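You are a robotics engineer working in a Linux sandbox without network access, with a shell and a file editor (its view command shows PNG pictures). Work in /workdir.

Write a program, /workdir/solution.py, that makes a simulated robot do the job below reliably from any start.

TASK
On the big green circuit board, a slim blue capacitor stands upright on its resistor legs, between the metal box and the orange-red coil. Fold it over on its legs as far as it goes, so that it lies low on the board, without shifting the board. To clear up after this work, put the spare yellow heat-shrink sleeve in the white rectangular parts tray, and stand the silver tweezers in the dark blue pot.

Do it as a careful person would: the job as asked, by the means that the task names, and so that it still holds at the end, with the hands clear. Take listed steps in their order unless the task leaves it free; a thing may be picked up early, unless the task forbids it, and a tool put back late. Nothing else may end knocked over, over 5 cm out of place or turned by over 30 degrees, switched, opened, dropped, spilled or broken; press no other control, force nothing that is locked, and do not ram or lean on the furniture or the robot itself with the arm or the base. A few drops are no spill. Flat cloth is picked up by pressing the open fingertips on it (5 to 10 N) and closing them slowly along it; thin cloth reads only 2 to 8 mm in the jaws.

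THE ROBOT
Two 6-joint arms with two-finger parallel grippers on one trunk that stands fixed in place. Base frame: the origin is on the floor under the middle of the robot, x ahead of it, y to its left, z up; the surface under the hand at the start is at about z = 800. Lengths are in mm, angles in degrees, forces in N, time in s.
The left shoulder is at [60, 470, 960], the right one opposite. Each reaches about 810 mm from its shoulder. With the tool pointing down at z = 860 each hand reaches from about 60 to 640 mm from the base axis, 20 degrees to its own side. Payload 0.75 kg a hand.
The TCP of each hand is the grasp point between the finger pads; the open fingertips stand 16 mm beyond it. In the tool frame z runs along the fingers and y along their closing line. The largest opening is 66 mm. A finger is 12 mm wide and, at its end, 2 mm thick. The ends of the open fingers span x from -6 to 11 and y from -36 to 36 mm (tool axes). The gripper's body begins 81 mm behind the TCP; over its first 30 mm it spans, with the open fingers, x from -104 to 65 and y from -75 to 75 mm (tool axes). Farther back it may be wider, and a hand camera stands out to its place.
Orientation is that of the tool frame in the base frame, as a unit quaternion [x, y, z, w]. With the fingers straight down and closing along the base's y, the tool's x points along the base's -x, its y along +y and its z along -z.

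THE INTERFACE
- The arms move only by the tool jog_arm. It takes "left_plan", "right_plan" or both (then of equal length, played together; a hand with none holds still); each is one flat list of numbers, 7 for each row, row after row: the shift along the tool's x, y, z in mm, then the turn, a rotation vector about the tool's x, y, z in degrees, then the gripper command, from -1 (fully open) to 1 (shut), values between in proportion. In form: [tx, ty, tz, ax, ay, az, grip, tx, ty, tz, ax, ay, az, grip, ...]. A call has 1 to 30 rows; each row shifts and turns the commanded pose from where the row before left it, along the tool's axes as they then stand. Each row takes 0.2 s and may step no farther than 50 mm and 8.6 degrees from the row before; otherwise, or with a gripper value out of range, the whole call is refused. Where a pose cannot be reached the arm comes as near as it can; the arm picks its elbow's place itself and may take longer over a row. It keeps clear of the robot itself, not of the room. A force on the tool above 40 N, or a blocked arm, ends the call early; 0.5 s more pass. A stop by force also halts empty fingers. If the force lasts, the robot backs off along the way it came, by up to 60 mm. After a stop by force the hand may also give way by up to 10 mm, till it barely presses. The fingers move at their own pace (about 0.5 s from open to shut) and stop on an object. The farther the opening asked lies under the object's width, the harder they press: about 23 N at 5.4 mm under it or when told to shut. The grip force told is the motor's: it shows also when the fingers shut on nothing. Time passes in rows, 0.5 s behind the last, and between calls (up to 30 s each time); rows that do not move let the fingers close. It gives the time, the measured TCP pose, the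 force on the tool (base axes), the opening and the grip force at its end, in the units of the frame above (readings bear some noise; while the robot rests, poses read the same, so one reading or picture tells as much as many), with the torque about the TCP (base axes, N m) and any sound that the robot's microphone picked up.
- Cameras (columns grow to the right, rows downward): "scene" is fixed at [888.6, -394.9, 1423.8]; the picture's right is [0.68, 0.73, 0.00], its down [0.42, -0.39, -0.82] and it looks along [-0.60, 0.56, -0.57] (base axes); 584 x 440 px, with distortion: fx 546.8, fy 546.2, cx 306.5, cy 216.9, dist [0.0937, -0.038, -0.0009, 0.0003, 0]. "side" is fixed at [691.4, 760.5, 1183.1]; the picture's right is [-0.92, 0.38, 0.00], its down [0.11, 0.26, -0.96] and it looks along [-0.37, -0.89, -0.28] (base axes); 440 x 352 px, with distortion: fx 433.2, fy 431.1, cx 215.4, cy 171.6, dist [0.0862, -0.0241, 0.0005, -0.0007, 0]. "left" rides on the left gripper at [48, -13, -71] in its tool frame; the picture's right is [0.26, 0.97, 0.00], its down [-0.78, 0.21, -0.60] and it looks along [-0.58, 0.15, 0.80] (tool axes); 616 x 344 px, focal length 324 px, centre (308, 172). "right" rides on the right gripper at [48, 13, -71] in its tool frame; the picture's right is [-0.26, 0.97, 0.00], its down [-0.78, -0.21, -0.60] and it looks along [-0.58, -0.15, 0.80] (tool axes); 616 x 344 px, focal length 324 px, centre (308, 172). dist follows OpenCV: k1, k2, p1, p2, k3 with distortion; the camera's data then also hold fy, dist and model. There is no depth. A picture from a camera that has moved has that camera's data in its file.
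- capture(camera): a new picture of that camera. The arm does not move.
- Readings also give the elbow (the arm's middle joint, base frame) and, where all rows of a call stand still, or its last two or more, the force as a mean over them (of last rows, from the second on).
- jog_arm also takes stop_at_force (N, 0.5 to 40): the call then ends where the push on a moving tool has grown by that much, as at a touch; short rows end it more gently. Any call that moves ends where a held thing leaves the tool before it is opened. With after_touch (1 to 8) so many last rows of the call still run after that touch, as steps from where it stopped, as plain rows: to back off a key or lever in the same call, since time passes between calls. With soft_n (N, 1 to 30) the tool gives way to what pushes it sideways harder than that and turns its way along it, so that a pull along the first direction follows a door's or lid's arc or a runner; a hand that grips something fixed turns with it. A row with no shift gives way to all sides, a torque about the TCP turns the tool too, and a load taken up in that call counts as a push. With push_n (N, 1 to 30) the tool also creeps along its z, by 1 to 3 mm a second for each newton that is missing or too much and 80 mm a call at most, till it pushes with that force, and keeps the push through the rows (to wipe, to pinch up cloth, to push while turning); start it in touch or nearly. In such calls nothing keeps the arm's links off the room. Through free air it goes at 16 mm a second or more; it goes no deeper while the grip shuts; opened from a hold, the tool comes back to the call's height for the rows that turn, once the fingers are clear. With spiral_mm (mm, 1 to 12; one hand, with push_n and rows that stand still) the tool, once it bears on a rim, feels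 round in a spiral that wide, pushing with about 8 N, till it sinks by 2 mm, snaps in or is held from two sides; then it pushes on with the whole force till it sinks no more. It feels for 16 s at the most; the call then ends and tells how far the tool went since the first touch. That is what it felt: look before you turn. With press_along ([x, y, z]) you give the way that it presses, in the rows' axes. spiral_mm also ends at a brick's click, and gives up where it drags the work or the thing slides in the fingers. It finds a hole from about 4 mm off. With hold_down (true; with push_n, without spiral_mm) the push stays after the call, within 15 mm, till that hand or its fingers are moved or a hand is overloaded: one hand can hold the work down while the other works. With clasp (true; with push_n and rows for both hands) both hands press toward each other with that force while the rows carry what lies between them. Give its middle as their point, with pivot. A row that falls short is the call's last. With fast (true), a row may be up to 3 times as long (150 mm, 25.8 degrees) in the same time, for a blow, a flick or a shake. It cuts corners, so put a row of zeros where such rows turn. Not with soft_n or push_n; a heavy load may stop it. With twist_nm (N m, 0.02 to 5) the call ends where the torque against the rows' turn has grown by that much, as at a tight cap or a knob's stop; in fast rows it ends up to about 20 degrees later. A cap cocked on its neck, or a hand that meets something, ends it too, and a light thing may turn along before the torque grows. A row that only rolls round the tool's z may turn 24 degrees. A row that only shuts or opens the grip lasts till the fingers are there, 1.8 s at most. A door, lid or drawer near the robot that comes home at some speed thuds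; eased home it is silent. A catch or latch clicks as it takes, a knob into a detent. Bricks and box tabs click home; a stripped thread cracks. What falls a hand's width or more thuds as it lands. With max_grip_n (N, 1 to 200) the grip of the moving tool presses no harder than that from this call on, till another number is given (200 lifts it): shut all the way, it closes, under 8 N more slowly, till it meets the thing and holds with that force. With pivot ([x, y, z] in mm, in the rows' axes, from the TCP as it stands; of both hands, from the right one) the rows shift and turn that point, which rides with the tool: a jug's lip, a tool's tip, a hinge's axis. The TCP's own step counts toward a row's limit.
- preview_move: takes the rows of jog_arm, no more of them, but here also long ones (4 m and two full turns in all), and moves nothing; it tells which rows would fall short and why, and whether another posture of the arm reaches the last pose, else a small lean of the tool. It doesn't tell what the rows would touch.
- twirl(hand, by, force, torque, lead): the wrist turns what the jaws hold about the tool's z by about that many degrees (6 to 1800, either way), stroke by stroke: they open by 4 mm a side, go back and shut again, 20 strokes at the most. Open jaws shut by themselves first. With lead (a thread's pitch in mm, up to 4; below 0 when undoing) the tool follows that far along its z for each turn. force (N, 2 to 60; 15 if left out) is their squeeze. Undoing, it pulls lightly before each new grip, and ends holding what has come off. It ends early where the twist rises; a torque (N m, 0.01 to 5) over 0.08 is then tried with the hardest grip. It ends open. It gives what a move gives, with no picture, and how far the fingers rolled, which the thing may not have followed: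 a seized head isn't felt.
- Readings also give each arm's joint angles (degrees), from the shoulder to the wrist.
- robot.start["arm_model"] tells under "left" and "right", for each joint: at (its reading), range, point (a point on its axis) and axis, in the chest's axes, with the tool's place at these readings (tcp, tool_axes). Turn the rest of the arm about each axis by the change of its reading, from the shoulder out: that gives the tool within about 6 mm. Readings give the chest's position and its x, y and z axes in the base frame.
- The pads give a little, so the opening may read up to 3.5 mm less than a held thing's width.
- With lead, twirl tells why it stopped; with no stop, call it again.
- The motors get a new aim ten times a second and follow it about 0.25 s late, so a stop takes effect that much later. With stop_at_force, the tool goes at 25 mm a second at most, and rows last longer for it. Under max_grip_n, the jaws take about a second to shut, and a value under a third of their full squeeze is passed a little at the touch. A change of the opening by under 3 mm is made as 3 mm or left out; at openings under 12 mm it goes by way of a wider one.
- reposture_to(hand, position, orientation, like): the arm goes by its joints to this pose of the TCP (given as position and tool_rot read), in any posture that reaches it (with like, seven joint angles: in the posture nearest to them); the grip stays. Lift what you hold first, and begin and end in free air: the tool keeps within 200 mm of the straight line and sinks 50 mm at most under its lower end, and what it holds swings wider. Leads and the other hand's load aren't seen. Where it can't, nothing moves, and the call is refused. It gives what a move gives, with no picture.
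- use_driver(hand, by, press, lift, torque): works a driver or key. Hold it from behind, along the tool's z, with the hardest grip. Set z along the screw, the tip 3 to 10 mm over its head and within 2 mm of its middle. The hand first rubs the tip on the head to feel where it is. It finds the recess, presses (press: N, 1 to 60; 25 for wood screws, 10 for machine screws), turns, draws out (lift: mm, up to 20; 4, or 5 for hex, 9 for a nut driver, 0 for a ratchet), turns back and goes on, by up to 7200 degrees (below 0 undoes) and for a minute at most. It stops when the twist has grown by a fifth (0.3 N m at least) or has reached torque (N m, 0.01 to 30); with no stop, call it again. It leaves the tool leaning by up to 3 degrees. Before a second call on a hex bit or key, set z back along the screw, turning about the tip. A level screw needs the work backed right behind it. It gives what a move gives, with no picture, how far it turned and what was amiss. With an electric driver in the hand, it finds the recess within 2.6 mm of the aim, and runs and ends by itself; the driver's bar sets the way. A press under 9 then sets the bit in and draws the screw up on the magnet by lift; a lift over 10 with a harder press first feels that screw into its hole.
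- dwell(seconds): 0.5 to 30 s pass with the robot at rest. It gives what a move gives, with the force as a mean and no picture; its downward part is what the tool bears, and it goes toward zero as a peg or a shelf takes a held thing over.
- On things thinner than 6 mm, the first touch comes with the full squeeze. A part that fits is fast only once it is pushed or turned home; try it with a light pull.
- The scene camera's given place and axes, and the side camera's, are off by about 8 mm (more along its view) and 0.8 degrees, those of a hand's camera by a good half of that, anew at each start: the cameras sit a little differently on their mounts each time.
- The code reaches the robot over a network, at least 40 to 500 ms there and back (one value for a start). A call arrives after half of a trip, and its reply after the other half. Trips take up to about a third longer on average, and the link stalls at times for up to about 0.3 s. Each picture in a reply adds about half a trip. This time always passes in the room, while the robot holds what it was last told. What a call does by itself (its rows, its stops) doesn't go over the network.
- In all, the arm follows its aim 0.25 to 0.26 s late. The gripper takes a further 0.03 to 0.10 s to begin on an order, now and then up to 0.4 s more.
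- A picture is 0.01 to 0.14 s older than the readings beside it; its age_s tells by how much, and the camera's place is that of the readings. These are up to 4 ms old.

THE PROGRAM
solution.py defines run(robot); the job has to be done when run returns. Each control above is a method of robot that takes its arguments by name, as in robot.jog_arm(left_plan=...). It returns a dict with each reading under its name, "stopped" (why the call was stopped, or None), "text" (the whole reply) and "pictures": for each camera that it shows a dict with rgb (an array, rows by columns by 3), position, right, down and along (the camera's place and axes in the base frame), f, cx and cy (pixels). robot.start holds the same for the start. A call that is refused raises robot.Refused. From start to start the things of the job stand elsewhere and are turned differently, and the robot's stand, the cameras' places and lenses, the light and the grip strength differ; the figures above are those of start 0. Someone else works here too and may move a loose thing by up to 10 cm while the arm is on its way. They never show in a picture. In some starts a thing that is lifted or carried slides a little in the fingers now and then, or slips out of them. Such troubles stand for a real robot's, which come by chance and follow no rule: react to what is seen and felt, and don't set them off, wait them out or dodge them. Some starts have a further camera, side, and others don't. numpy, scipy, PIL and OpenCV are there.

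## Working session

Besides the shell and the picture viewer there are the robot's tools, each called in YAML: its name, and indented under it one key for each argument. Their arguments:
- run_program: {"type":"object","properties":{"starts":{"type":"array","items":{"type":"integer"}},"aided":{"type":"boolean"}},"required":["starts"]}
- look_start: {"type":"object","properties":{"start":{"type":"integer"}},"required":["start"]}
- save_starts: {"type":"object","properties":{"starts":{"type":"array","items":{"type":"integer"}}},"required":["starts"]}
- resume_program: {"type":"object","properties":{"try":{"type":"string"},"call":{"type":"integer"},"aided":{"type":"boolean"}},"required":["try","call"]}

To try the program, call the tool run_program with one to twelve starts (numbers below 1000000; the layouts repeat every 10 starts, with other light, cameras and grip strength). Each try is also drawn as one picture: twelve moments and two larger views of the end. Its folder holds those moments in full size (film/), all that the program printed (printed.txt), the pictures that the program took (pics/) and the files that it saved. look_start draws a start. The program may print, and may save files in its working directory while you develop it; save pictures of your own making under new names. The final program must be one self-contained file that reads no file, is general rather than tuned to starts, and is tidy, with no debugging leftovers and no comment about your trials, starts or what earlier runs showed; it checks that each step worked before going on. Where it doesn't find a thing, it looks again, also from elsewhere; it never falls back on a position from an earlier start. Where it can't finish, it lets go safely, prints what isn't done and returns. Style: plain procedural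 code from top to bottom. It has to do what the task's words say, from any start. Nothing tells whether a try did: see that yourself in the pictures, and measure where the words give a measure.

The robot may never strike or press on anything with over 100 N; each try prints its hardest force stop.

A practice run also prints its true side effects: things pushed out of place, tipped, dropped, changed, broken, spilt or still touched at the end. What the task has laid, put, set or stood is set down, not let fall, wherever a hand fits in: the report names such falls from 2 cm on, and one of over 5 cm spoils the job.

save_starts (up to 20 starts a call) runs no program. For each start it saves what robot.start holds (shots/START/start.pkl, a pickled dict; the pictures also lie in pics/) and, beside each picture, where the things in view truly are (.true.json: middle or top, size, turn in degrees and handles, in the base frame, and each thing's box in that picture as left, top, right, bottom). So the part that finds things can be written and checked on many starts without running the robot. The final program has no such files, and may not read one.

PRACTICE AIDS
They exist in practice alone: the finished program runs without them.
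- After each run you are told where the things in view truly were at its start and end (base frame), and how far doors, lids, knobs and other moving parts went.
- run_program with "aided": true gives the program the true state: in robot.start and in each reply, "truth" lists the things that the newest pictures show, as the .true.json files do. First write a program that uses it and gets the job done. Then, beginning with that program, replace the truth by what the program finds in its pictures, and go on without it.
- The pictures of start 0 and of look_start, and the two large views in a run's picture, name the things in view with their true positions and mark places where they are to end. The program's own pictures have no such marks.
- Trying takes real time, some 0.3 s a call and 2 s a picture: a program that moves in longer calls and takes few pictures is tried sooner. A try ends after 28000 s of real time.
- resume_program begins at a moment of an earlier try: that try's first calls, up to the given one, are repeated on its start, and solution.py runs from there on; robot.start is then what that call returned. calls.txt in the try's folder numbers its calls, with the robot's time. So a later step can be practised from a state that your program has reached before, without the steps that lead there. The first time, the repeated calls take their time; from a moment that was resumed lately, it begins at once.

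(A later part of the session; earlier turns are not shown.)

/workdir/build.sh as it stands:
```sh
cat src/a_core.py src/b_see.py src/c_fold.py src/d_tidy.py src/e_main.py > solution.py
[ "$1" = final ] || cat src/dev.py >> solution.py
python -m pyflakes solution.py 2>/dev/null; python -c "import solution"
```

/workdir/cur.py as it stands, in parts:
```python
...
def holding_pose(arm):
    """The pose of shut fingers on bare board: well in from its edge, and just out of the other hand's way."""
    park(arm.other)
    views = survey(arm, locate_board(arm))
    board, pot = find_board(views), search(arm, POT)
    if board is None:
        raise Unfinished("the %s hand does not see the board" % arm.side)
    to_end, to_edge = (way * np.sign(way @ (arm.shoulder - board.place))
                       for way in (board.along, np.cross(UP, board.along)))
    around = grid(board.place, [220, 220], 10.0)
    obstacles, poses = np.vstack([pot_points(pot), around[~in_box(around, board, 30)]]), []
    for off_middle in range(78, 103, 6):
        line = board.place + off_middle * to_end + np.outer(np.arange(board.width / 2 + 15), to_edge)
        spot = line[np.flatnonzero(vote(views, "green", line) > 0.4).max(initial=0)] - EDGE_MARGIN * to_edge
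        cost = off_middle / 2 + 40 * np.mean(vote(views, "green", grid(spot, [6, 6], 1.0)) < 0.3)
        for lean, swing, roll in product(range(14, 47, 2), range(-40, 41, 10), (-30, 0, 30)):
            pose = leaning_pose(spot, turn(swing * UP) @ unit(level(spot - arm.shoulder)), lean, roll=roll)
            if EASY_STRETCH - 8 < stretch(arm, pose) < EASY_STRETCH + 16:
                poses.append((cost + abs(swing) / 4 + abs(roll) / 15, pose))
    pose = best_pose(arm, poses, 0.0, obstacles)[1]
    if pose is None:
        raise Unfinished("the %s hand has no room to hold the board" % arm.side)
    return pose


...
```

View /workdir/v/holdmap.png

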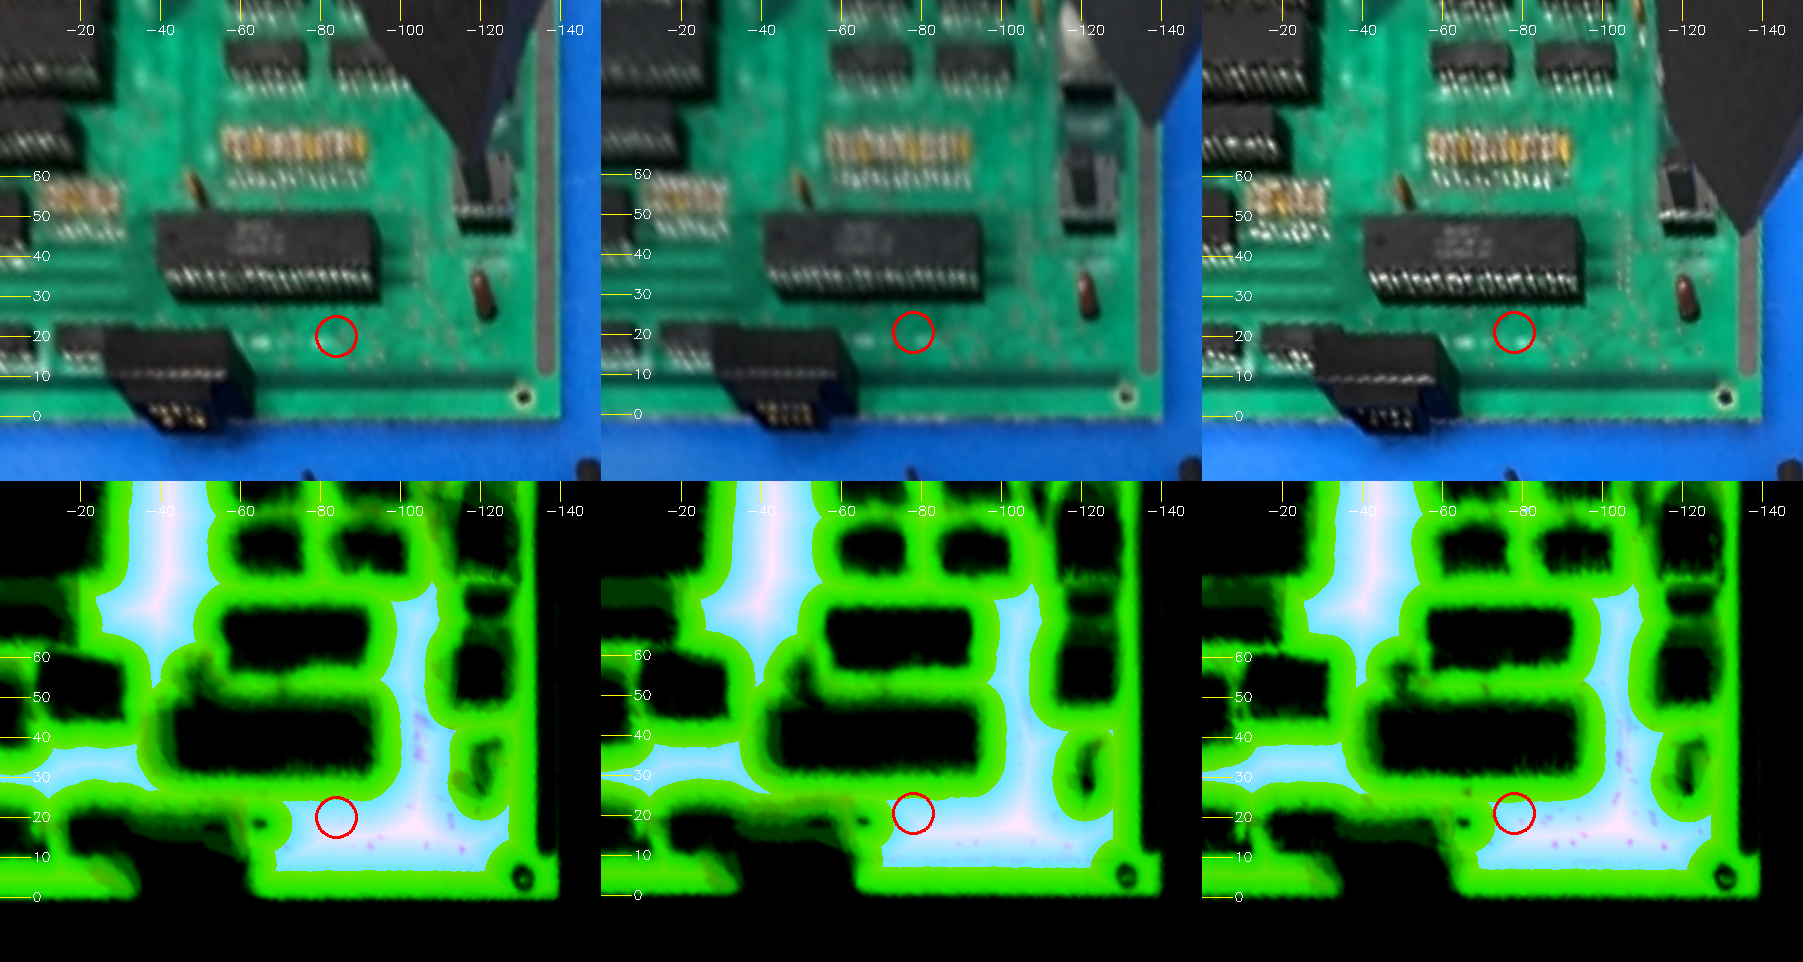

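```bash
cd /workdir && sed -i 's|cost = off_middle / 2 + 40|cost = off_middle / 4 + 40|' src/c_fold.py && sh build.sh final && cp solution.py cur.py && MOD=cur python holds.py 079 078_start520 078_start524 077 067_start524 066 | cut -c1-90
```

```text
runs/066_start214 IndexError('list index out of range')
067_start524 w 158 aim [ 20.  -96.  805.5] lean 44 q [61.4 45.7 29.7] read [585.3  30.2 80
077_start520 w 157 aim [ 20.4 -78.  805.5] lean 34 q [59.7 44.  41.5] read [582.   -0.6 81
077_start521 w 159 aim [ 21.4 -78.  805.5] lean 40 q [58.  50.5 33.1] read [589.2  -6.9 80
077_start523 w 160 aim [ 21.  -78.  805.5] lean 38 q [56.6 52.7 29. ] read [577.4  14.2 81
077_start524 w 158 aim [ 20.  -96.  805.5] lean 44 q [61.9 44.6 30.3] read [585.2  32.  80
077_start525 w 157 aim [ 20.3 -78.  805.5] lean 38 q [57.5 50.5 32.9] read [578.3   8.2 80
077_start526 w 159 aim [ 20.4 -78.  805.5] lean 40 q [57.5 51.4 31.1] read [590.6  -4.  80
077_start528 w 161 aim [ 19.6 -78.  805.5] lean 40 q [58.1 50.5 32.4] read [584.1   0.7 80
077_start529 w 157 aim [ 20.6 -78.  805.5] lean 40 q [57.6 51.3 31.4] read [585.3   0.8 80
077_start532 w 160 aim [ 20.  -78.  805.5] lean 26 q [55.9 49.3 45.5] read [580.2 -39.7 81
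077_start557 w 156 aim [ 20.2 -78.  805.5] lean 30 q [55.3 51.7 43.3] read [581.6 -45.2 80
078_start520 w 163 aim [ 20.4 -78.  805.5] lean 34 q [60.2 43.1 42.1] read [583.1  -0.5 80
078_start524 w 165 aim [ 26.7 -96.  805.5] lean 44 q [62.5 43.6 30.8] read [586.1  33.4 80
079_start520 w 157 aim [ 20.5 -84.  805.5] lean 32 q [59.9 42.8 44.5] read [581.5  -6.9 81
079_start522 w 160 aim [ 21.  -78.  805.5] lean 28 q [54.9 51.9 41.7] read [581.5 -37.  81
079_start524 w 158 aim [ 20.  -96.  805.5] lean 44 q [61.8 44.8 30.1] read [585.2  31.9 80
079_start525 w 158 aim [ 21.1 -78.  805.5] lean 38 q [57.8 49.8 33.2] read [579.5   9.  80
079_start527 w 159 aim [ 20.5 -78.  805.5] lean 30 q [55.  52.4 42.4] read [584.4 -48.2 80
079_start547 w 158 aim [ 19.9 -78.  805.5] lean 30 q [55.4 51.7 42.9] read [584.8 -48.4 80
```

```bash
cd /workdir && sh build.sh final && cp solution.py final_v5.py && rm -rf src_bak_v5 && cp -r src src_bak_v5 && awk 'length>120' solution.py | wc -l && wc -l solution.py && diff final_v4.py final_v5.py
```

```text
0
1361 solution.py
885a886,887
> AIMS_ASIDE = (1.0, 3.0, -1.5)           # from the lead toward the metal box; the next is tried after an idle push
> EDGE_MARGIN = 20.0                      # of the holding fingers from the board's edge; pressing draws them toward it
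897c899
<     """The pose of shut fingers on a bare patch of the board, as near the capacitor as the other hand lets them."""
---
>     """The pose of shut fingers on bare board: well in from its edge, and just out of the other hand's way."""
900c902
<     board, obstacles = find_board(views), pot_points(search(arm, POT))
---
>     board, pot = find_board(views), search(arm, POT)
903,909c905,912
<     points = grid(board.place, [160, 160], 1.5)
<     room = 1.5 * ndimage.distance_transform_edt(vote(views, "green", points) > 0.4)
<     off_middle = (points - board.place) @ board.along * np.sign(board.along @ (arm.shoulder - board.place))
<     costs = np.abs(off_middle - 75) / 3 + 5 * (12 - room).clip(0)
<     chosen = (costs == ndimage.minimum_filter(costs, 9)) & (room > 7) & (off_middle > 68)
<     poses = []
<     for cost, spot in zip(costs[chosen], points[chosen]):
---
>     to_end, to_edge = (way * np.sign(way @ (arm.shoulder - board.place))
>                        for way in (board.along, np.cross(UP, board.along)))
>     around = grid(board.place, [220, 220], 10.0)
>     obstacles, poses = np.vstack([pot_points(pot), around[~in_box(around, board, 30)]]), []
>     for off_middle in range(78, 103, 6):
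>         line = board.place + off_middle * to_end + np.outer(np.arange(board.width / 2 + 15), to_edge)
>         spot = line[np.flatnonzero(vote(views, "green", line) > 0.4).max(initial=0)] - EDGE_MARGIN * to_edge
>         cost = off_middle / 4 + 40 * np.mean(vote(views, "green", grid(spot, [6, 6], 1.0)) < 0.3)
936,938c939,940
< def hold_down(arm):
<     """Press the resting fingers on the board. False if they are stopped, or slide or sink as over its edge."""
<     rested = hand_pose(arm)
---
> def hold_down(arm, pose):
>     """Press the resting fingers on the board. False if they are stopped, or slide too far from the pose."""
940c942
<     return pressed and distance_to(arm, rested) < 8 and hand_pose(arm)[2, 3] > rested[2, 3] - 3
---
>     return pressed and np.linalg.norm(level(hand_pose(arm)[:3, 3] - pose[:3, 3])) < EDGE_MARGIN / 2
946,947c948,949
<     The fingers' flat faces the arm at first. The hand leans away from the metal box, and leans ahead
<     more as the fold goes on, so that shoulder and elbow each keep moving one way.
---
>     The fingers' flat faces the arm at first; a hand that comes from over the metal box then rolls its lower edge
>     away from that. It leans ahead more as the fold goes on, so that shoulder and elbow each keep moving one way.
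955c957
<     roll = 90 - np.interp(angle, [0, 55], [35 * bearing, 0])
---
>     roll = 90 - np.interp(angle, [0, 58], [35 * bearing, 15 * (bearing < 0)])
986c988,991
<     """Follow the lead through the rest of its fold in one go, and press it down at the end."""
---
>     """Follow the lead through the rest of its fold in one go, and press it down at the end.
> 
>     The fingers finish out at the lead's end: that lies highest, which leaves them most room beside the metal box.
>     """
989c994,995
<     poses = [on_lead(arm, capacitor, angle, np.interp(angle, [0, FULL_FOLD], [44, 42])) for angle in angles]
---
>     radii = np.interp(angles, [0, 38, FULL_FOLD], [44, 41.5, 51])
>     poses = [on_lead(arm, capacitor, angle, radius) for angle, radius in zip(angles, radii)]
1019,1020c1025,1027
<             now = SimpleNamespace(foot=first.foot + shift, ahead=first.ahead, angle=angle)
<             pushed = any(reach_behind(pusher, now) for _ in range(3)) and hold_down(holder)
---
>             aside = AIMS_ASIDE[idle_pushes % len(AIMS_ASIDE)] * np.cross(UP, first.ahead)
>             now = SimpleNamespace(foot=first.foot + shift + aside, ahead=first.ahead, angle=angle)
>             pushed = any(reach_behind(pusher, now) for _ in range(3)) and hold_down(holder, hold)
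1029,1030c1036,1037
<         idle_pushes += pushed and FULL_FOLD - 7 < angle < before + 1
<         if angle > FULL_FOLD - 1.6 or idle_pushes == 2:
---
>         idle_pushes += pushed and angle < before + 1.5
>         if angle > FULL_FOLD - (1.6 if idle_pushes < 2 else 3.6):
```

run_program:
  starts: [600,601,602,603,604,605,606,607,608,609]

```text
start 600: the program ran to its end; ended at 304 s after 136 calls; force stops 0; side effects: none; picture: runs/080_start600/film.png
truly, at the start (base frame, mm): upright blue capacitor middle [663.0, 161.0, 824.0], turned to -0.0 degrees (shut 0.0, open 68.0); wide heat-shrink sleeve middle [410.0, 270.0, 803.0], turned -90.0 degrees; white parts tray top [380.0, 150.0, 803.0], turned -90.0 degrees; curved tweezers middle [358.0, 31.0, 801.0], turned 173.0 degrees; tool pot middle [443.0, -106.0, 840.0], turned 17.0 degrees; tweezers leaf middle [358.0, 31.0, 805.0], turned to 5.0 degrees (shut 5.0, open 0.0); cement resistor middle [362.0, 150.0, 806.0], turned -96.0 degrees; cement resistor middle [386.0, 150.0, 806.0], turned -82.0 degrees; white parts tray middle [380.0, 150.0, 807.0], turned -90.0 degrees; one-amp ceramic fuse middle [416.0, 166.0, 806.0], turned -90.0 degrees; two-amp ceramic fuse middle [410.0, 136.0, 806.0], turned -70.0 degrees; fine heat-shrink sleeve middle [510.0, -2.0, 803.0], turned -15.0 degrees; wide heat-shrink sleeve middle [534.0, -72.0, 805.0], turned -80.0 degrees; thin heat-shrink sleeve middle [538.0, -2.0, 803.0], turned -70.0 degrees; solid-core audio wire middle [580.0, -122.0, 803.0], turned -90.0 degrees; test cartridge middle [546.0, -240.0, 809.0], turned -90.0 degrees
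truly, at the end (base frame, mm): upright blue capacitor middle [680.0, 160.0, 813.0], turned to 68.0 degrees (shut 0.0, open 68.0); wide heat-shrink sleeve middle [348.0, 166.0, 806.0], turned 164.0 degrees; white parts tray top [382.0, 150.0, 803.0], turned -90.0 degrees; curved tweezers middle [447.0, -112.0, 852.0], turned -60.0 degrees; tool pot middle [443.0, -106.0, 840.0], turned 17.0 degrees; flux brush middle [559.0, 395.0, 807.0], turned -28.0 degrees; iron cord middle [599.0, -400.0, 806.0]; block battery middle [593.0, -566.0, 808.0], turned 105.0 degrees; one-amp ceramic fuse middle [418.0, 166.0, 806.0], turned -90.0 degrees; cement resistor middle [364.0, 150.0, 806.0], turned -97.0 degrees; cement resistor middle [388.0, 150.0, 806.0], turned -82.0 degrees; test cartridge middle [546.0, -240.0, 809.0], turned -90.0 degrees; red test lead middle [546.0, -688.0, 806.0]; solvent dish middle [650.0, 435.0, 815.0], turned -90.0 degrees; white parts tray middle [382.0, 150.0, 807.0], turned -90.0 degrees; two-amp ceramic fuse middle [412.0, 136.0, 806.0], turned -69.0 degrees
truly, parts that move: upright blue capacitor turns from 0 (shut) to 68 (open) degrees: -0 at the start, -0 to 68 on the way, 68 at the end; tweezers leaf turns from 5 (shut) to 0 (open) degrees: 5 at the start, 4.9 to 5 on the way, 5 at the end; phase trimmer wheel turns from -130 (shut) to 130 (open) degrees: -0 at the start, -0 to -0 on the way, -0 at the end; hue trimmer wheel turns from -130 (shut) to 130 (open) degrees: -0 at the start, -0 to -0 on the way, -0 at the end; channel switch slides from 0 (shut) to 5 (open) mm: 0 at the start, 0 to 0 on the way, 0 at the end; board power switch slides from 0 (shut) to 6 (open) mm: 0 at the start, 0 to 0 on the way, 0 at the end; reset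 button slides from 0 (shut) to 2 (open) mm: -0 at the start, -0 to -0 on the way, -0 at the end
Done: fold the capacitor over
Done: put the sleeve in the tray
Done: stand the tweezers in the pot

start 601: the program ran to its end; ended at 315 s after 138 calls; force stops 0; side effects: none; picture: runs/080_start601/film.png
truly, at the start (base frame, mm): upright blue capacitor middle [663.0, 161.0, 824.0], turned to -0.0 degrees (shut 0.0, open 68.0); wide heat-shrink sleeve middle [410.0, 270.0, 803.0], turned -90.0 degrees; white parts tray top [380.0, 150.0, 803.0], turned -90.0 degrees; curved tweezers middle [336.0, 26.0, 801.0], turned -164.0 degrees; tool pot middle [374.0, -86.0, 840.0], turned -68.0 degrees; tweezers leaf middle [335.0, 26.0, 805.0], turned to 5.0 degrees (shut 5.0, open 0.0); cement resistor middle [362.0, 150.0, 806.0], turned -96.0 degrees; cement resistor middle [386.0, 150.0, 806.0], turned -82.0 degrees; white parts tray middle [380.0, 150.0, 807.0], turned -90.0 degrees; two-amp ceramic fuse middle [410.0, 136.0, 806.0], turned -70.0 degrees; one-amp ceramic fuse middle [416.0, 166.0, 806.0], turned -90.0 degrees; wide heat-shrink sleeve middle [534.0, -72.0, 805.0], turned -80.0 degrees; thin heat-shrink sleeve middle [538.0, -2.0, 803.0], turned -70.0 degrees; solid-core audio wire middle [580.0, -122.0, 803.0], turned -90.0 degrees; processor chip middle [600.0, 8.0, 811.0], turned -90.0 degrees; board power switch middle [612.0, -44.0, 816.0], slid to 0.0 (shut 0.0, open 6.0)
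truly, at the end (base frame, mm): upright blue capacitor middle [680.0, 161.0, 813.0], turned to 68.0 degrees (shut 0.0, open 68.0); wide heat-shrink sleeve middle [344.0, 163.0, 806.0], turned 171.0 degrees; white parts tray top [381.0, 149.0, 803.0], turned -90.0 degrees; curved tweezers middle [389.0, -112.0, 863.0], turned -47.0 degrees; tool pot middle [374.0, -86.0, 840.0], turned -68.0 degrees; flux brush middle [559.0, 395.0, 807.0], turned -28.0 degrees; iron cord middle [599.0, -400.0, 806.0]; block battery middle [593.0, -566.0, 808.0], turned 105.0 degrees; one-amp ceramic fuse middle [418.0, 165.0, 806.0], turned -90.0 degrees; cement resistor middle [363.0, 149.0, 806.0], turned -96.0 degrees; cement resistor middle [388.0, 149.0, 806.0], turned -82.0 degrees; white parts tray middle [381.0, 149.0, 807.0], turned -90.0 degrees; red test lead middle [546.0, -688.0, 806.0]; tweezers leaf middle [386.0, -109.0, 864.0], turned to 5.0 degrees (shut 5.0, open 0.0); test cartridge middle [546.0, -240.0, 809.0], turned -90.0 degrees; solvent dish middle [650.0, 435.0, 815.0], turned -90.0 degrees
truly, parts that move: upright blue capacitor turns from 0 (shut) to 68 (open) degrees: -0 at the start, -0 to 68 on the way, 68 at the end; tweezers leaf turns from 5 (shut) to 0 (open) degrees: 5 at the start, 5 to 5 on the way, 5 at the end; board power switch slides from 0 (shut) to 6 (open) mm: 0 at the start, 0 to 0 on the way, 0 at the end; phase trimmer wheel turns from -130 (shut) to 130 (open) degrees: -0 at the start, -0 to -0 on the way, 0 at the end; hue trimmer wheel turns from -130 (shut) to 130 (open) degrees: -0 at the start, -0 to -0 on the way, 0 at the end; channel switch slides from 0 (shut) to 5 (open) mm: 0 at the start, 0 to 0 on the way, 0 at the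 end; reset button slides from 0 (shut) to 2 (open) mm: -0 at the start, -0 to -0 on the way, -0 at the end
Done: fold the capacitor over
Done: put the sleeve in the tray
Done: stand the tweezers in the pot

start 602: the program ran to its end; ended at 425 s after 182 calls; force stops 0; side effects: none; picture: runs/080_start602/film.png
truly, at the start (base frame, mm): upright blue capacitor middle [663.0, 111.0, 824.0], turned to -0.0 degrees (shut 0.0, open 68.0); wide heat-shrink sleeve middle [410.0, 220.0, 803.0], turned -90.0 degrees; white parts tray top [380.0, 100.0, 803.0], turned -90.0 degrees; curved tweezers middle [403.0, -45.0, 801.0], turned 18.0 degrees; tool pot middle [406.0, -245.0, 840.0], turned -177.0 degrees; cement resistor middle [362.0, 100.0, 806.0], turned -96.0 degrees; cement resistor middle [386.0, 100.0, 806.0], turned -82.0 degrees; white parts tray middle [380.0, 100.0, 807.0], turned -90.0 degrees; one-amp ceramic fuse middle [416.0, 116.0, 806.0], turned -90.0 degrees; two-amp ceramic fuse middle [410.0, 86.0, 806.0], turned -70.0 degrees; tweezers leaf middle [404.0, -45.0, 805.0], turned to 5.0 degrees (shut 5.0, open 0.0); wide heat-shrink sleeve middle [534.0, -122.0, 805.0], turned -80.0 degrees; thin heat-shrink sleeve middle [538.0, -52.0, 803.0], turned -70.0 degrees; video chip middle [609.0, 122.0, 811.0], turned -90.0 degrees; solid-core audio wire middle [580.0, -172.0, 803.0], turned -90.0 degrees; flux brush middle [559.0, 345.0, 807.0], turned -28.0 degrees
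truly, at the end (base frame, mm): upright blue capacitor middle [680.0, 110.0, 813.0], turned to 68.0 degrees (shut 0.0, open 68.0); wide heat-shrink sleeve middle [344.0, 116.0, 806.0], turned 165.0 degrees; white parts tray top [380.0, 100.0, 803.0], turned -90.0 degrees; curved tweezers middle [431.0, -229.0, 863.0], turned 44.0 degrees; tool pot middle [406.0, -245.0, 840.0], turned -177.0 degrees; tweezers leaf middle [429.0, -233.0, 864.0], turned to 5.0 degrees (shut 5.0, open 0.0); iron cord middle [599.0, -450.0, 806.0]; test cartridge middle [546.0, -290.0, 809.0], turned -90.0 degrees; flux brush middle [559.0, 345.0, 807.0], turned -28.0 degrees; block battery middle [593.0, -616.0, 808.0], turned 105.0 degrees; red test lead middle [546.0, -738.0, 806.0]; wand cable middle [648.0, 539.0, 807.0]; solvent dish middle [650.0, 385.0, 815.0], turned -90.0 degrees; block battery middle [668.0, -585.0, 808.0], turned 80.0 degrees; soldering iron middle [722.0, -470.0, 840.0], turned -90.0 degrees; video upgrade board middle [618.0, -250.0, 804.0], turned -90.0 degrees
truly, parts that move: upright blue capacitor turns from 0 (shut) to 68 (open) degrees: -0 at the start, -0 to 68 on the way, 68 at the end; tweezers leaf turns from 5 (shut) to 0 (open) degrees: 5 at the start, 4.7 to 5 on the way, 5 at the end; phase trimmer wheel turns from -130 (shut) to 130 (open) degrees: -0 at the start, -0 to -0 on the way, -0 at the end; hue trimmer wheel turns from -130 (shut) to 130 (open) degrees: -0 at the start, -0 to -0 on the way, -0 at the end; channel switch slides from 0 (shut) to 5 (open) mm: 0 at the start, 0 to 0 on the way, 0 at the end; board power switch slides from 0 (shut) to 6 (open) mm: 0 at the start, 0 to 0 on the way, 0 at the end; reset button slides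 from 0 (shut) to 2 (open) mm: -0 at the start, -0 to -0 on the way, -0 at the end
Done: fold the capacitor over
Done: put the sleeve in the tray
Done: stand the tweezers in the pot

start 603: the program ran to its end; ended at 365 s after 150 calls; force stops 0; side effects: none; picture: runs/080_start603/film.png
truly, at the start (base frame, mm): upright blue capacitor middle [663.0, 161.0, 824.0], turned to -0.0 degrees (shut 0.0, open 68.0); wide heat-shrink sleeve middle [410.0, 270.0, 803.0], turned -90.0 degrees; white parts tray top [380.0, 150.0, 803.0], turned -90.0 degrees; curved tweezers middle [302.0, 24.0, 801.0], turned -131.0 degrees; tool pot middle [424.0, 44.0, 840.0], turned 168.0 degrees; tweezers leaf middle [302.0, 24.0, 805.0], turned to 5.0 degrees (shut 5.0, open 0.0); cement resistor middle [362.0, 150.0, 806.0], turned -96.0 degrees; cement resistor middle [386.0, 150.0, 806.0], turned -82.0 degrees; white parts tray middle [380.0, 150.0, 807.0], turned -90.0 degrees; one-amp ceramic fuse middle [416.0, 166.0, 806.0], turned -90.0 degrees; two-amp ceramic fuse middle [410.0, 136.0, 806.0], turned -70.0 degrees; thin heat-shrink sleeve middle [516.0, -32.0, 803.0], turned -125.0 degrees; wide heat-shrink sleeve middle [534.0, -72.0, 805.0], turned -80.0 degrees; thin heat-shrink sleeve middle [538.0, -2.0, 803.0], turned -70.0 degrees; flux brush middle [559.0, 395.0, 807.0], turned -28.0 degrees; video chip middle [609.0, 172.0, 811.0], turned -90.0 degrees
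truly, at the end (base frame, mm): upright blue capacitor middle [681.0, 161.0, 813.0], turned to 68.0 degrees (shut 0.0, open 68.0); wide heat-shrink sleeve middle [343.0, 165.0, 806.0], turned 165.0 degrees; white parts tray top [378.0, 149.0, 803.0], turned -90.0 degrees; curved tweezers middle [387.0, -30.0, 848.0], turned -64.0 degrees; tool pot middle [383.0, -25.0, 840.0], turned 167.0 degrees; flux brush middle [559.0, 395.0, 807.0], turned -28.0 degrees; block battery middle [593.0, -566.0, 808.0], turned 105.0 degrees; iron cord middle [599.0, -400.0, 806.0]; red test lead middle [546.0, -688.0, 806.0]; one-amp ceramic fuse middle [415.0, 165.0, 806.0], turned -93.0 degrees; test cartridge middle [546.0, -240.0, 809.0], turned -90.0 degrees; cement resistor middle [360.0, 149.0, 806.0], turned -97.0 degrees; cement resistor middle [385.0, 149.0, 806.0], turned -81.0 degrees; white parts tray middle [378.0, 149.0, 807.0], turned -90.0 degrees; solvent dish middle [650.0, 435.0, 815.0], turned -90.0 degrees; black test lead middle [579.0, -700.0, 809.0]
truly, parts that move: upright blue capacitor turns from 0 (shut) to 68 (open) degrees: -0 at the start, -0 to 68 on the way, 68 at the end; tweezers leaf turns from 5 (shut) to 0 (open) degrees: 5 at the start, 4.6 to 5 on the way, 5 at the end; phase trimmer wheel turns from -130 (shut) to 130 (open) degrees: -0 at the start, -0 to -0 on the way, -0 at the end; hue trimmer wheel turns from -130 (shut) to 130 (open) degrees: -0 at the start, -0 to -0 on the way, -0 at the end; channel switch slides from 0 (shut) to 5 (open) mm: 0 at the start, 0 to 0 on the way, 0 at the end; board power switch slides from 0 (shut) to 6 (open) mm: 0 at the start, 0 to 0.1 on the way, 0 at the end; reset button slides from 0 (shut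) to 2 (open) mm: -0 at the start, -0 to -0 on the way, -0 at the end
Done: fold the capacitor over
Done: put the sleeve in the tray
Done: stand the tweezers in the pot

start 604: the program ran to its end; ended at 312 s after 138 calls; force stops 0; side effects: none; picture: runs/080_start604/film.png
truly, at the start (base frame, mm): upright blue capacitor middle [663.0, 211.0, 824.0], turned to -0.0 degrees (shut 0.0, open 68.0); wide heat-shrink sleeve middle [410.0, 320.0, 803.0], turned -90.0 degrees; white parts tray top [380.0, 200.0, 803.0], turned -90.0 degrees; curved tweezers middle [363.0, 93.0, 801.0], turned 153.0 degrees; tool pot middle [357.0, -18.0, 840.0], turned 47.0 degrees; tweezers leaf middle [363.0, 93.0, 805.0], turned to 5.0 degrees (shut 5.0, open 0.0); one-amp ceramic fuse middle [416.0, 216.0, 806.0], turned -90.0 degrees; cement resistor middle [386.0, 200.0, 806.0], turned -82.0 degrees; cement resistor middle [362.0, 200.0, 806.0], turned -96.0 degrees; white parts tray middle [380.0, 200.0, 807.0], turned -90.0 degrees; two-amp ceramic fuse middle [410.0, 186.0, 806.0], turned -70.0 degrees; flux brush middle [559.0, 445.0, 807.0], turned -28.0 degrees; wide heat-shrink sleeve middle [534.0, -22.0, 805.0], turned -80.0 degrees; video chip middle [609.0, 222.0, 811.0], turned -90.0 degrees; thin heat-shrink sleeve middle [538.0, 48.0, 803.0], turned -70.0 degrees; solid-core audio wire middle [581.0, -72.0, 803.0], turned -90.0 degrees
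truly, at the end (base frame, mm): upright blue capacitor middle [680.0, 210.0, 813.0], turned to 68.0 degrees (shut 0.0, open 68.0); wide heat-shrink sleeve middle [356.0, 178.0, 806.0], turned -96.0 degrees; white parts tray top [381.0, 201.0, 803.0], turned -90.0 degrees; curved tweezers middle [363.0, -26.0, 851.0], turned -54.0 degrees; tool pot middle [357.0, -18.0, 840.0], turned 47.0 degrees; flux brush middle [559.0, 445.0, 807.0], turned -28.0 degrees; one-amp ceramic fuse middle [417.0, 218.0, 806.0], turned -90.0 degrees; cement resistor middle [363.0, 205.0, 806.0], turned -95.0 degrees; cement resistor middle [387.0, 202.0, 806.0], turned -82.0 degrees; white parts tray middle [381.0, 201.0, 807.0], turned -90.0 degrees; block battery middle [593.0, -515.0, 808.0], turned 105.0 degrees; red test lead middle [547.0, -638.0, 806.0]; two-amp ceramic fuse middle [411.0, 188.0, 806.0], turned -70.0 degrees; iron cord middle [599.0, -350.0, 806.0]; black test lead middle [579.0, -650.0, 809.0]; block battery middle [668.0, -485.0, 808.0], turned 80.0 degrees
truly, parts that move: upright blue capacitor turns from 0 (shut) to 68 (open) degrees: -0 at the start, -0 to 68 on the way, 68 at the end; tweezers leaf turns from 5 (shut) to 0 (open) degrees: 5 at the start, 5 to 5 on the way, 5 at the end; phase trimmer wheel turns from -130 (shut) to 130 (open) degrees: -0 at the start, -0 to -0 on the way, 0 at the end; hue trimmer wheel turns from -130 (shut) to 130 (open) degrees: -0 at the start, -0 to -0 on the way, 0 at the end; channel switch slides from 0 (shut) to 5 (open) mm: 0 at the start, 0 to 0 on the way, 0 at the end; board power switch slides from 0 (shut) to 6 (open) mm: 0 at the start, 0 to 0 on the way, 0 at the end; reset button slides from 0 (shut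) to 2 (open) mm: -0 at the start, -0 to -0 on the way, -0 at the end
Done: fold the capacitor over
Done: put the sleeve in the tray
Done: stand the tweezers in the pot

start 605: the program ran to its end; ended at 350 s after 136 calls; force stops 0; side effects: none; picture: runs/080_start605/film.png
truly, at the start (base frame, mm): upright blue capacitor middle [663.0, 161.0, 824.0], turned to -0.0 degrees (shut 0.0, open 68.0); wide heat-shrink sleeve middle [410.0, 270.0, 803.0], turned -90.0 degrees; white parts tray top [380.0, 150.0, 803.0], turned -90.0 degrees; curved tweezers middle [361.0, -8.0, 801.0], turned 170.0 degrees; tool pot middle [328.0, -119.0, 840.0], turned -137.0 degrees; tweezers leaf middle [362.0, -8.0, 805.0], turned to 5.0 degrees (shut 5.0, open 0.0); cement resistor middle [362.0, 150.0, 806.0], turned -96.0 degrees; cement resistor middle [386.0, 150.0, 806.0], turned -82.0 degrees; white parts tray middle [380.0, 150.0, 807.0], turned -90.0 degrees; one-amp ceramic fuse middle [416.0, 166.0, 806.0], turned -90.0 degrees; two-amp ceramic fuse middle [410.0, 136.0, 806.0], turned -70.0 degrees; fine heat-shrink sleeve middle [510.0, -2.0, 803.0], turned -15.0 degrees; thin heat-shrink sleeve middle [516.0, -32.0, 803.0], turned -125.0 degrees; wide heat-shrink sleeve middle [534.0, -72.0, 805.0], turned -80.0 degrees; thin heat-shrink sleeve middle [538.0, -2.0, 803.0], turned -70.0 degrees; video chip middle [609.0, 172.0, 811.0], turned -90.0 degrees
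truly, at the end (base frame, mm): upright blue capacitor middle [679.0, 160.0, 813.0], turned to 68.0 degrees (shut 0.0, open 68.0); wide heat-shrink sleeve middle [344.0, 165.0, 806.0], turned 166.0 degrees; white parts tray top [379.0, 150.0, 803.0], turned -90.0 degrees; curved tweezers middle [331.0, -129.0, 851.0], turned -50.0 degrees; tool pot middle [328.0, -119.0, 840.0], turned -137.0 degrees; flux brush middle [559.0, 395.0, 807.0], turned -28.0 degrees; block battery middle [593.0, -566.0, 808.0], turned 105.0 degrees; iron cord middle [599.0, -400.0, 806.0]; red test lead middle [546.0, -688.0, 806.0]; one-amp ceramic fuse middle [415.0, 166.0, 806.0], turned -90.0 degrees; tweezers leaf middle [329.0, -127.0, 854.0], turned to 5.0 degrees (shut 5.0, open 0.0); cement resistor middle [361.0, 150.0, 806.0], turned -96.0 degrees; cement resistor middle [385.0, 150.0, 806.0], turned -82.0 degrees; white parts tray middle [379.0, 150.0, 807.0], turned -90.0 degrees; test cartridge middle [546.0, -240.0, 809.0], turned -90.0 degrees; black test lead middle [579.0, -700.0, 809.0]
truly, parts that move: upright blue capacitor turns from 0 (shut) to 68 (open) degrees: -0 at the start, -0 to 68 on the way, 68 at the end; tweezers leaf turns from 5 (shut) to 0 (open) degrees: 5 at the start, 4.7 to 5 on the way, 5 at the end; phase trimmer wheel turns from -130 (shut) to 130 (open) degrees: -0 at the start, -0 to -0 on the way, -0 at the end; hue trimmer wheel turns from -130 (shut) to 130 (open) degrees: -0 at the start, -0 to -0 on the way, -0 at the end; channel switch slides from 0 (shut) to 5 (open) mm: 0 at the start, 0 to 0.1 on the way, 0.1 at the end; board power switch slides from 0 (shut) to 6 (open) mm: 0 at the start, 0 to 0.1 on the way, 0.1 at the end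; reset button slides from 0 (shut) to 2 (open) mm: -0 at the start, -0 to -0 on the way, -0 at the end
Done: fold the capacitor over
Done: put the sleeve in the tray
Done: stand the tweezers in the pot

start 606: the program ran to its end; ended at 330 s after 148 calls; force stops 0; side effects: none; picture: runs/080_start606/film.png
truly, at the start (base frame, mm): upright blue capacitor middle [663.0, 161.0, 824.0], turned to -0.0 degrees (shut 0.0, open 68.0); wide heat-shrink sleeve middle [410.0, 270.0, 803.0], turned -90.0 degrees; white parts tray top [380.0, 150.0, 803.0], turned -90.0 degrees; curved tweezers middle [347.0, -11.0, 801.0], turned -104.0 degrees; tool pot middle [388.0, -204.0, 840.0], turned 53.0 degrees; tweezers leaf middle [347.0, -11.0, 805.0], turned to 5.0 degrees (shut 5.0, open 0.0); cement resistor middle [362.0, 150.0, 806.0], turned -96.0 degrees; two-amp ceramic fuse middle [410.0, 136.0, 806.0], turned -70.0 degrees; cement resistor middle [386.0, 150.0, 806.0], turned -82.0 degrees; white parts tray middle [380.0, 150.0, 807.0], turned -90.0 degrees; wide heat-shrink sleeve middle [534.0, -72.0, 805.0], turned -80.0 degrees; thin heat-shrink sleeve middle [538.0, -2.0, 803.0], turned -70.0 degrees; one-amp ceramic fuse middle [416.0, 166.0, 806.0], turned -90.0 degrees; solid-core audio wire middle [580.0, -122.0, 803.0], turned -90.0 degrees; test cartridge middle [546.0, -240.0, 809.0], turned -90.0 degrees; processor chip middle [600.0, 8.0, 811.0], turned -90.0 degrees
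truly, at the end (base frame, mm): upright blue capacitor middle [680.0, 161.0, 813.0], turned to 68.0 degrees (shut 0.0, open 68.0); wide heat-shrink sleeve middle [345.0, 161.0, 806.0], turned 167.0 degrees; white parts tray top [380.0, 150.0, 803.0], turned -90.0 degrees; curved tweezers middle [395.0, -198.0, 851.0], turned 52.0 degrees; tool pot middle [388.0, -204.0, 840.0], turned 53.0 degrees; tweezers leaf middle [394.0, -200.0, 853.0], turned to 5.0 degrees (shut 5.0, open 0.0); flux brush middle [559.0, 395.0, 807.0], turned -28.0 degrees; iron cord middle [599.0, -400.0, 806.0]; block battery middle [593.0, -566.0, 808.0], turned 105.0 degrees; test cartridge middle [546.0, -240.0, 809.0], turned -90.0 degrees; red test lead middle [546.0, -688.0, 806.0]; one-amp ceramic fuse middle [416.0, 166.0, 806.0], turned -90.0 degrees; cement resistor middle [362.0, 150.0, 806.0], turned -96.0 degrees; cement resistor middle [386.0, 150.0, 806.0], turned -82.0 degrees; white parts tray middle [380.0, 150.0, 807.0], turned -90.0 degrees; solvent dish middle [650.0, 435.0, 815.0], turned -90.0 degrees
truly, parts that move: upright blue capacitor turns from 0 (shut) to 68 (open) degrees: -0 at the start, -0 to 68 on the way, 68 at the end; tweezers leaf turns from 5 (shut) to 0 (open) degrees: 5 at the start, 4.9 to 5 on the way, 5 at the end; phase trimmer wheel turns from -130 (shut) to 130 (open) degrees: -0 at the start, -0 to -0 on the way, -0 at the end; hue trimmer wheel turns from -130 (shut) to 130 (open) degrees: -0 at the start, -0 to -0 on the way, -0 at the end; channel switch slides from 0 (shut) to 5 (open) mm: 0 at the start, 0 to 0 on the way, 0 at the end; board power switch slides from 0 (shut) to 6 (open) mm: 0 at the start, 0 to 0 on the way, 0 at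 the end; reset button slides from 0 (shut) to 2 (open) mm: -0 at the start, -0 to -0 on the way, -0 at the end
Done: fold the capacitor over
Done: put the sleeve in the tray
Done: stand the tweezers in the pot

start 607: the program ran to its end; ended at 456 s after 183 calls; force stops 0; side effects: none; picture: runs/080_start607/film.png
truly, at the start (base frame, mm): upright blue capacitor middle [663.0, 111.0, 824.0], turned to -0.0 degrees (shut 0.0, open 68.0); wide heat-shrink sleeve middle [410.0, 220.0, 803.0], turned -90.0 degrees; white parts tray top [380.0, 100.0, 803.0], turned -90.0 degrees; curved tweezers middle [299.0, 35.0, 801.0], turned 91.0 degrees; tool pot middle [348.0, -247.0, 840.0], turned 53.0 degrees; cement resistor middle [362.0, 100.0, 806.0], turned -96.0 degrees; cement resistor middle [386.0, 100.0, 806.0], turned -82.0 degrees; white parts tray middle [380.0, 100.0, 807.0], turned -90.0 degrees; tweezers leaf middle [299.0, 35.0, 805.0], turned to 5.0 degrees (shut 5.0, open 0.0); one-amp ceramic fuse middle [416.0, 116.0, 806.0], turned -90.0 degrees; two-amp ceramic fuse middle [410.0, 86.0, 806.0], turned -70.0 degrees; wide heat-shrink sleeve middle [534.0, -122.0, 805.0], turned -80.0 degrees; thin heat-shrink sleeve middle [538.0, -52.0, 803.0], turned -70.0 degrees; video chip middle [609.0, 122.0, 811.0], turned -90.0 degrees; processor chip middle [599.0, -42.0, 811.0], turned -90.0 degrees; flux brush middle [559.0, 345.0, 807.0], turned -28.0 degrees
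truly, at the end (base frame, mm): upright blue capacitor middle [680.0, 110.0, 813.0], turned to 68.0 degrees (shut 0.0, open 68.0); wide heat-shrink sleeve middle [341.0, 88.0, 806.0], turned -173.0 degrees; white parts tray top [377.0, 99.0, 803.0], turned -90.0 degrees; curved tweezers middle [353.0, -244.0, 849.0], turned 32.0 degrees; tool pot middle [348.0, -247.0, 840.0], turned 53.0 degrees; tweezers leaf middle [355.0, -247.0, 848.0], turned to 5.0 degrees (shut 5.0, open 0.0); iron cord middle [599.0, -450.0, 806.0]; test cartridge middle [546.0, -291.0, 809.0], turned -90.0 degrees; flux brush middle [559.0, 345.0, 807.0], turned -28.0 degrees; block battery middle [593.0, -616.0, 808.0], turned 105.0 degrees; wand cable middle [648.0, 539.0, 807.0]; solvent dish middle [650.0, 385.0, 815.0], turned -90.0 degrees; red test lead middle [546.0, -738.0, 806.0]; block battery middle [668.0, -585.0, 808.0], turned 80.0 degrees; soldering iron middle [722.0, -470.0, 840.0], turned -90.0 degrees; video upgrade board middle [618.0, -251.0, 804.0], turned -90.0 degrees
truly, parts that move: upright blue capacitor turns from 0 (shut) to 68 (open) degrees: -0 at the start, -0 to 68 on the way, 68 at the end; tweezers leaf turns from 5 (shut) to 0 (open) degrees: 5 at the start, 4.9 to 5 on the way, 5 at the end; phase trimmer wheel turns from -130 (shut) to 130 (open) degrees: -0 at the start, -0 to -0 on the way, -0 at the end; hue trimmer wheel turns from -130 (shut) to 130 (open) degrees: -0 at the start, -0 to -0 on the way, -0 at the end; channel switch slides from 0 (shut) to 5 (open) mm: 0 at the start, 0 to 0 on the way, 0 at the end; board power switch slides from 0 (shut) to 6 (open) mm: 0 at the start, 0 to 0.1 on the way, 0.1 at the end; reset button slides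 from 0 (shut) to 2 (open) mm: -0 at the start, -0 to -0 on the way, -0 at the end
Done: fold the capacitor over
Done: put the sleeve in the tray
Done: stand the tweezers in the pot

start 608: the program ran to its end; ended at 322 s after 148 calls; force stops 0; side effects: none; picture: runs/080_start608/film.png
truly, at the start (base frame, mm): upright blue capacitor middle [663.0, 161.0, 824.0], turned to -0.0 degrees (shut 0.0, open 68.0); wide heat-shrink sleeve middle [410.0, 270.0, 803.0], turned -90.0 degrees; white parts tray top [380.0, 150.0, 803.0], turned -90.0 degrees; curved tweezers middle [316.0, 3.0, 801.0], turned -100.0 degrees; tool pot middle [438.0, -191.0, 840.0], turned -26.0 degrees; tweezers leaf middle [316.0, 4.0, 805.0], turned to 5.0 degrees (shut 5.0, open 0.0); cement resistor middle [362.0, 150.0, 806.0], turned -96.0 degrees; cement resistor middle [386.0, 150.0, 806.0], turned -82.0 degrees; white parts tray middle [380.0, 150.0, 807.0], turned -90.0 degrees; one-amp ceramic fuse middle [416.0, 166.0, 806.0], turned -90.0 degrees; two-amp ceramic fuse middle [410.0, 136.0, 806.0], turned -70.0 degrees; wide heat-shrink sleeve middle [534.0, -72.0, 805.0], turned -80.0 degrees; thin heat-shrink sleeve middle [538.0, -2.0, 803.0], turned -70.0 degrees; video chip middle [609.0, 172.0, 811.0], turned -90.0 degrees; solid-core audio wire middle [581.0, -122.0, 803.0], turned -90.0 degrees; processor chip middle [600.0, 8.0, 811.0], turned -90.0 degrees
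truly, at the end (base frame, mm): upright blue capacitor middle [680.0, 160.0, 813.0], turned to 68.0 degrees (shut 0.0, open 68.0); wide heat-shrink sleeve middle [347.0, 164.0, 806.0], turned 165.0 degrees; white parts tray top [380.0, 149.0, 803.0], turned -90.0 degrees; curved tweezers middle [442.0, -185.0, 849.0], turned 22.0 degrees; tool pot middle [438.0, -191.0, 840.0], turned -26.0 degrees; flux brush middle [559.0, 395.0, 807.0], turned -28.0 degrees; tweezers leaf middle [444.0, -189.0, 848.0], turned to 5.0 degrees (shut 5.0, open 0.0); iron cord middle [599.0, -400.0, 806.0]; block battery middle [593.0, -565.0, 808.0], turned 105.0 degrees; red test lead middle [547.0, -688.0, 806.0]; test cartridge middle [546.0, -240.0, 809.0], turned -90.0 degrees; one-amp ceramic fuse middle [416.0, 165.0, 806.0], turned -90.0 degrees; cement resistor middle [362.0, 149.0, 806.0], turned -96.0 degrees; cement resistor middle [386.0, 149.0, 806.0], turned -82.0 degrees; white parts tray middle [380.0, 149.0, 807.0], turned -90.0 degrees; solvent dish middle [650.0, 435.0, 815.0], turned -90.0 degrees
truly, parts that move: upright blue capacitor turns from 0 (shut) to 68 (open) degrees: -0 at the start, -0 to 68 on the way, 68 at the end; tweezers leaf turns from 5 (shut) to 0 (open) degrees: 5 at the start, 4.6 to 5 on the way, 5 at the end; phase trimmer wheel turns from -130 (shut) to 130 (open) degrees: -0 at the start, -0 to -0 on the way, -0 at the end; hue trimmer wheel turns from -130 (shut) to 130 (open) degrees: -0 at the start, -0 to -0 on the way, -0 at the end; channel switch slides from 0 (shut) to 5 (open) mm: 0 at the start, 0 to 0 on the way, 0 at the end; board power switch slides from 0 (shut) to 6 (open) mm: 0 at the start, 0 to 0.1 on the way, 0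 at the end; reset button slides from 0 (shut) to 2 (open) mm: -0 at the start, -0 to -0 on the way, -0 at the end
Done: fold the capacitor over
Done: put the sleeve in the tray
Done: stand the tweezers in the pot

start 609: the program ran to its end; ended at 356 s after 170 calls; force stops 0; side effects: none; picture: runs/080_start609/film.png
truly, at the start (base frame, mm): upright blue capacitor middle [663.0, 161.0, 824.0], turned to -0.0 degrees (shut 0.0, open 68.0); wide heat-shrink sleeve middle [410.0, 270.0, 803.0], turned -90.0 degrees; white parts tray top [380.0, 150.0, 803.0], turned -90.0 degrees; curved tweezers middle [471.0, 101.0, 801.0], turned -95.0 degrees; tool pot middle [434.0, -123.0, 840.0], turned 92.0 degrees; cement resistor middle [362.0, 150.0, 806.0], turned -96.0 degrees; cement resistor middle [386.0, 150.0, 806.0], turned -82.0 degrees; white parts tray middle [380.0, 150.0, 807.0], turned -90.0 degrees; one-amp ceramic fuse middle [416.0, 166.0, 806.0], turned -90.0 degrees; two-amp ceramic fuse middle [410.0, 136.0, 806.0], turned -70.0 degrees; tweezers leaf middle [471.0, 101.0, 805.0], turned to 5.0 degrees (shut 5.0, open 0.0); wide heat-shrink sleeve middle [534.0, -72.0, 805.0], turned -80.0 degrees; video chip middle [609.0, 172.0, 811.0], turned -90.0 degrees; thin heat-shrink sleeve middle [538.0, -2.0, 803.0], turned -70.0 degrees; flux brush middle [559.0, 395.0, 807.0], turned -28.0 degrees; phase trimmer wheel middle [636.0, 100.0, 810.0], turned to -0.0 degrees (shut -130.0, open 130.0)
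truly, at the end (base frame, mm): upright blue capacitor middle [680.0, 160.0, 813.0], turned to 68.0 degrees (shut 0.0, open 68.0); wide heat-shrink sleeve middle [368.0, 125.0, 806.0], turned -89.0 degrees; white parts tray top [381.0, 149.0, 803.0], turned -89.0 degrees; curved tweezers middle [450.0, -149.0, 863.0], turned -41.0 degrees; tool pot middle [434.0, -123.0, 840.0], turned 92.0 degrees; flux brush middle [559.0, 395.0, 807.0], turned -28.0 degrees; iron cord middle [599.0, -400.0, 806.0]; block battery middle [593.0, -566.0, 808.0], turned 105.0 degrees; tweezers leaf middle [447.0, -147.0, 864.0], turned to 5.0 degrees (shut 5.0, open 0.0); red test lead middle [546.0, -688.0, 806.0]; one-amp ceramic fuse middle [417.0, 166.0, 806.0], turned -89.0 degrees; cement resistor middle [363.0, 151.0, 806.0], turned -101.0 degrees; cement resistor middle [387.0, 150.0, 806.0], turned -81.0 degrees; white parts tray middle [381.0, 149.0, 807.0], turned -89.0 degrees; test cartridge middle [546.0, -240.0, 809.0], turned -90.0 degrees; solvent dish middle [650.0, 435.0, 815.0], turned -90.0 degrees
truly, parts that move: upright blue capacitor turns from 0 (shut) to 68 (open) degrees: -0 at the start, -0 to 68 on the way, 68 at the end; tweezers leaf turns from 5 (shut) to 0 (open) degrees: 5 at the start, 5 to 5 on the way, 5 at the end; phase trimmer wheel turns from -130 (shut) to 130 (open) degrees: -0 at the start, -0 to -0 on the way, -0 at the end; hue trimmer wheel turns from -130 (shut) to 130 (open) degrees: -0 at the start, -0 to -0 on the way, -0 at the end; channel switch slides from 0 (shut) to 5 (open) mm: 0 at the start, 0 to 0 on the way, 0 at the end; board power switch slides from 0 (shut) to 6 (open) mm: 0 at the start, 0 to 0 on the way, 0 at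 the end; reset button slides from 0 (shut) to 2 (open) mm: -0 at the start, -0 to -0 on the way, -0 at the end
Done: fold the capacitor over
Done: put the sleeve in the tray
Done: stand the tweezers in the pot
```

```bash
cd /workdir && cmp solution.py final_v5.py && echo same && ls runs | grep '^080' && ls runs/080_start603 && cat runs/080_start603/printed.txt && cat runs/080_start601/printed.txt
```

```text
same
080_start600
080_start601
080_start602
080_start603
080_start604
080_start605
080_start606
080_start607
080_start608
080_start609
calls.txt
film
film.png
pics
printed.txt
solution.py
Done: fold the capacitor over
Done: put the sleeve in the tray
Done: stand the tweezers in the pot
Done: fold the capacitor over
Done: put the sleeve in the tray
Done: stand the tweezers in the pot
```

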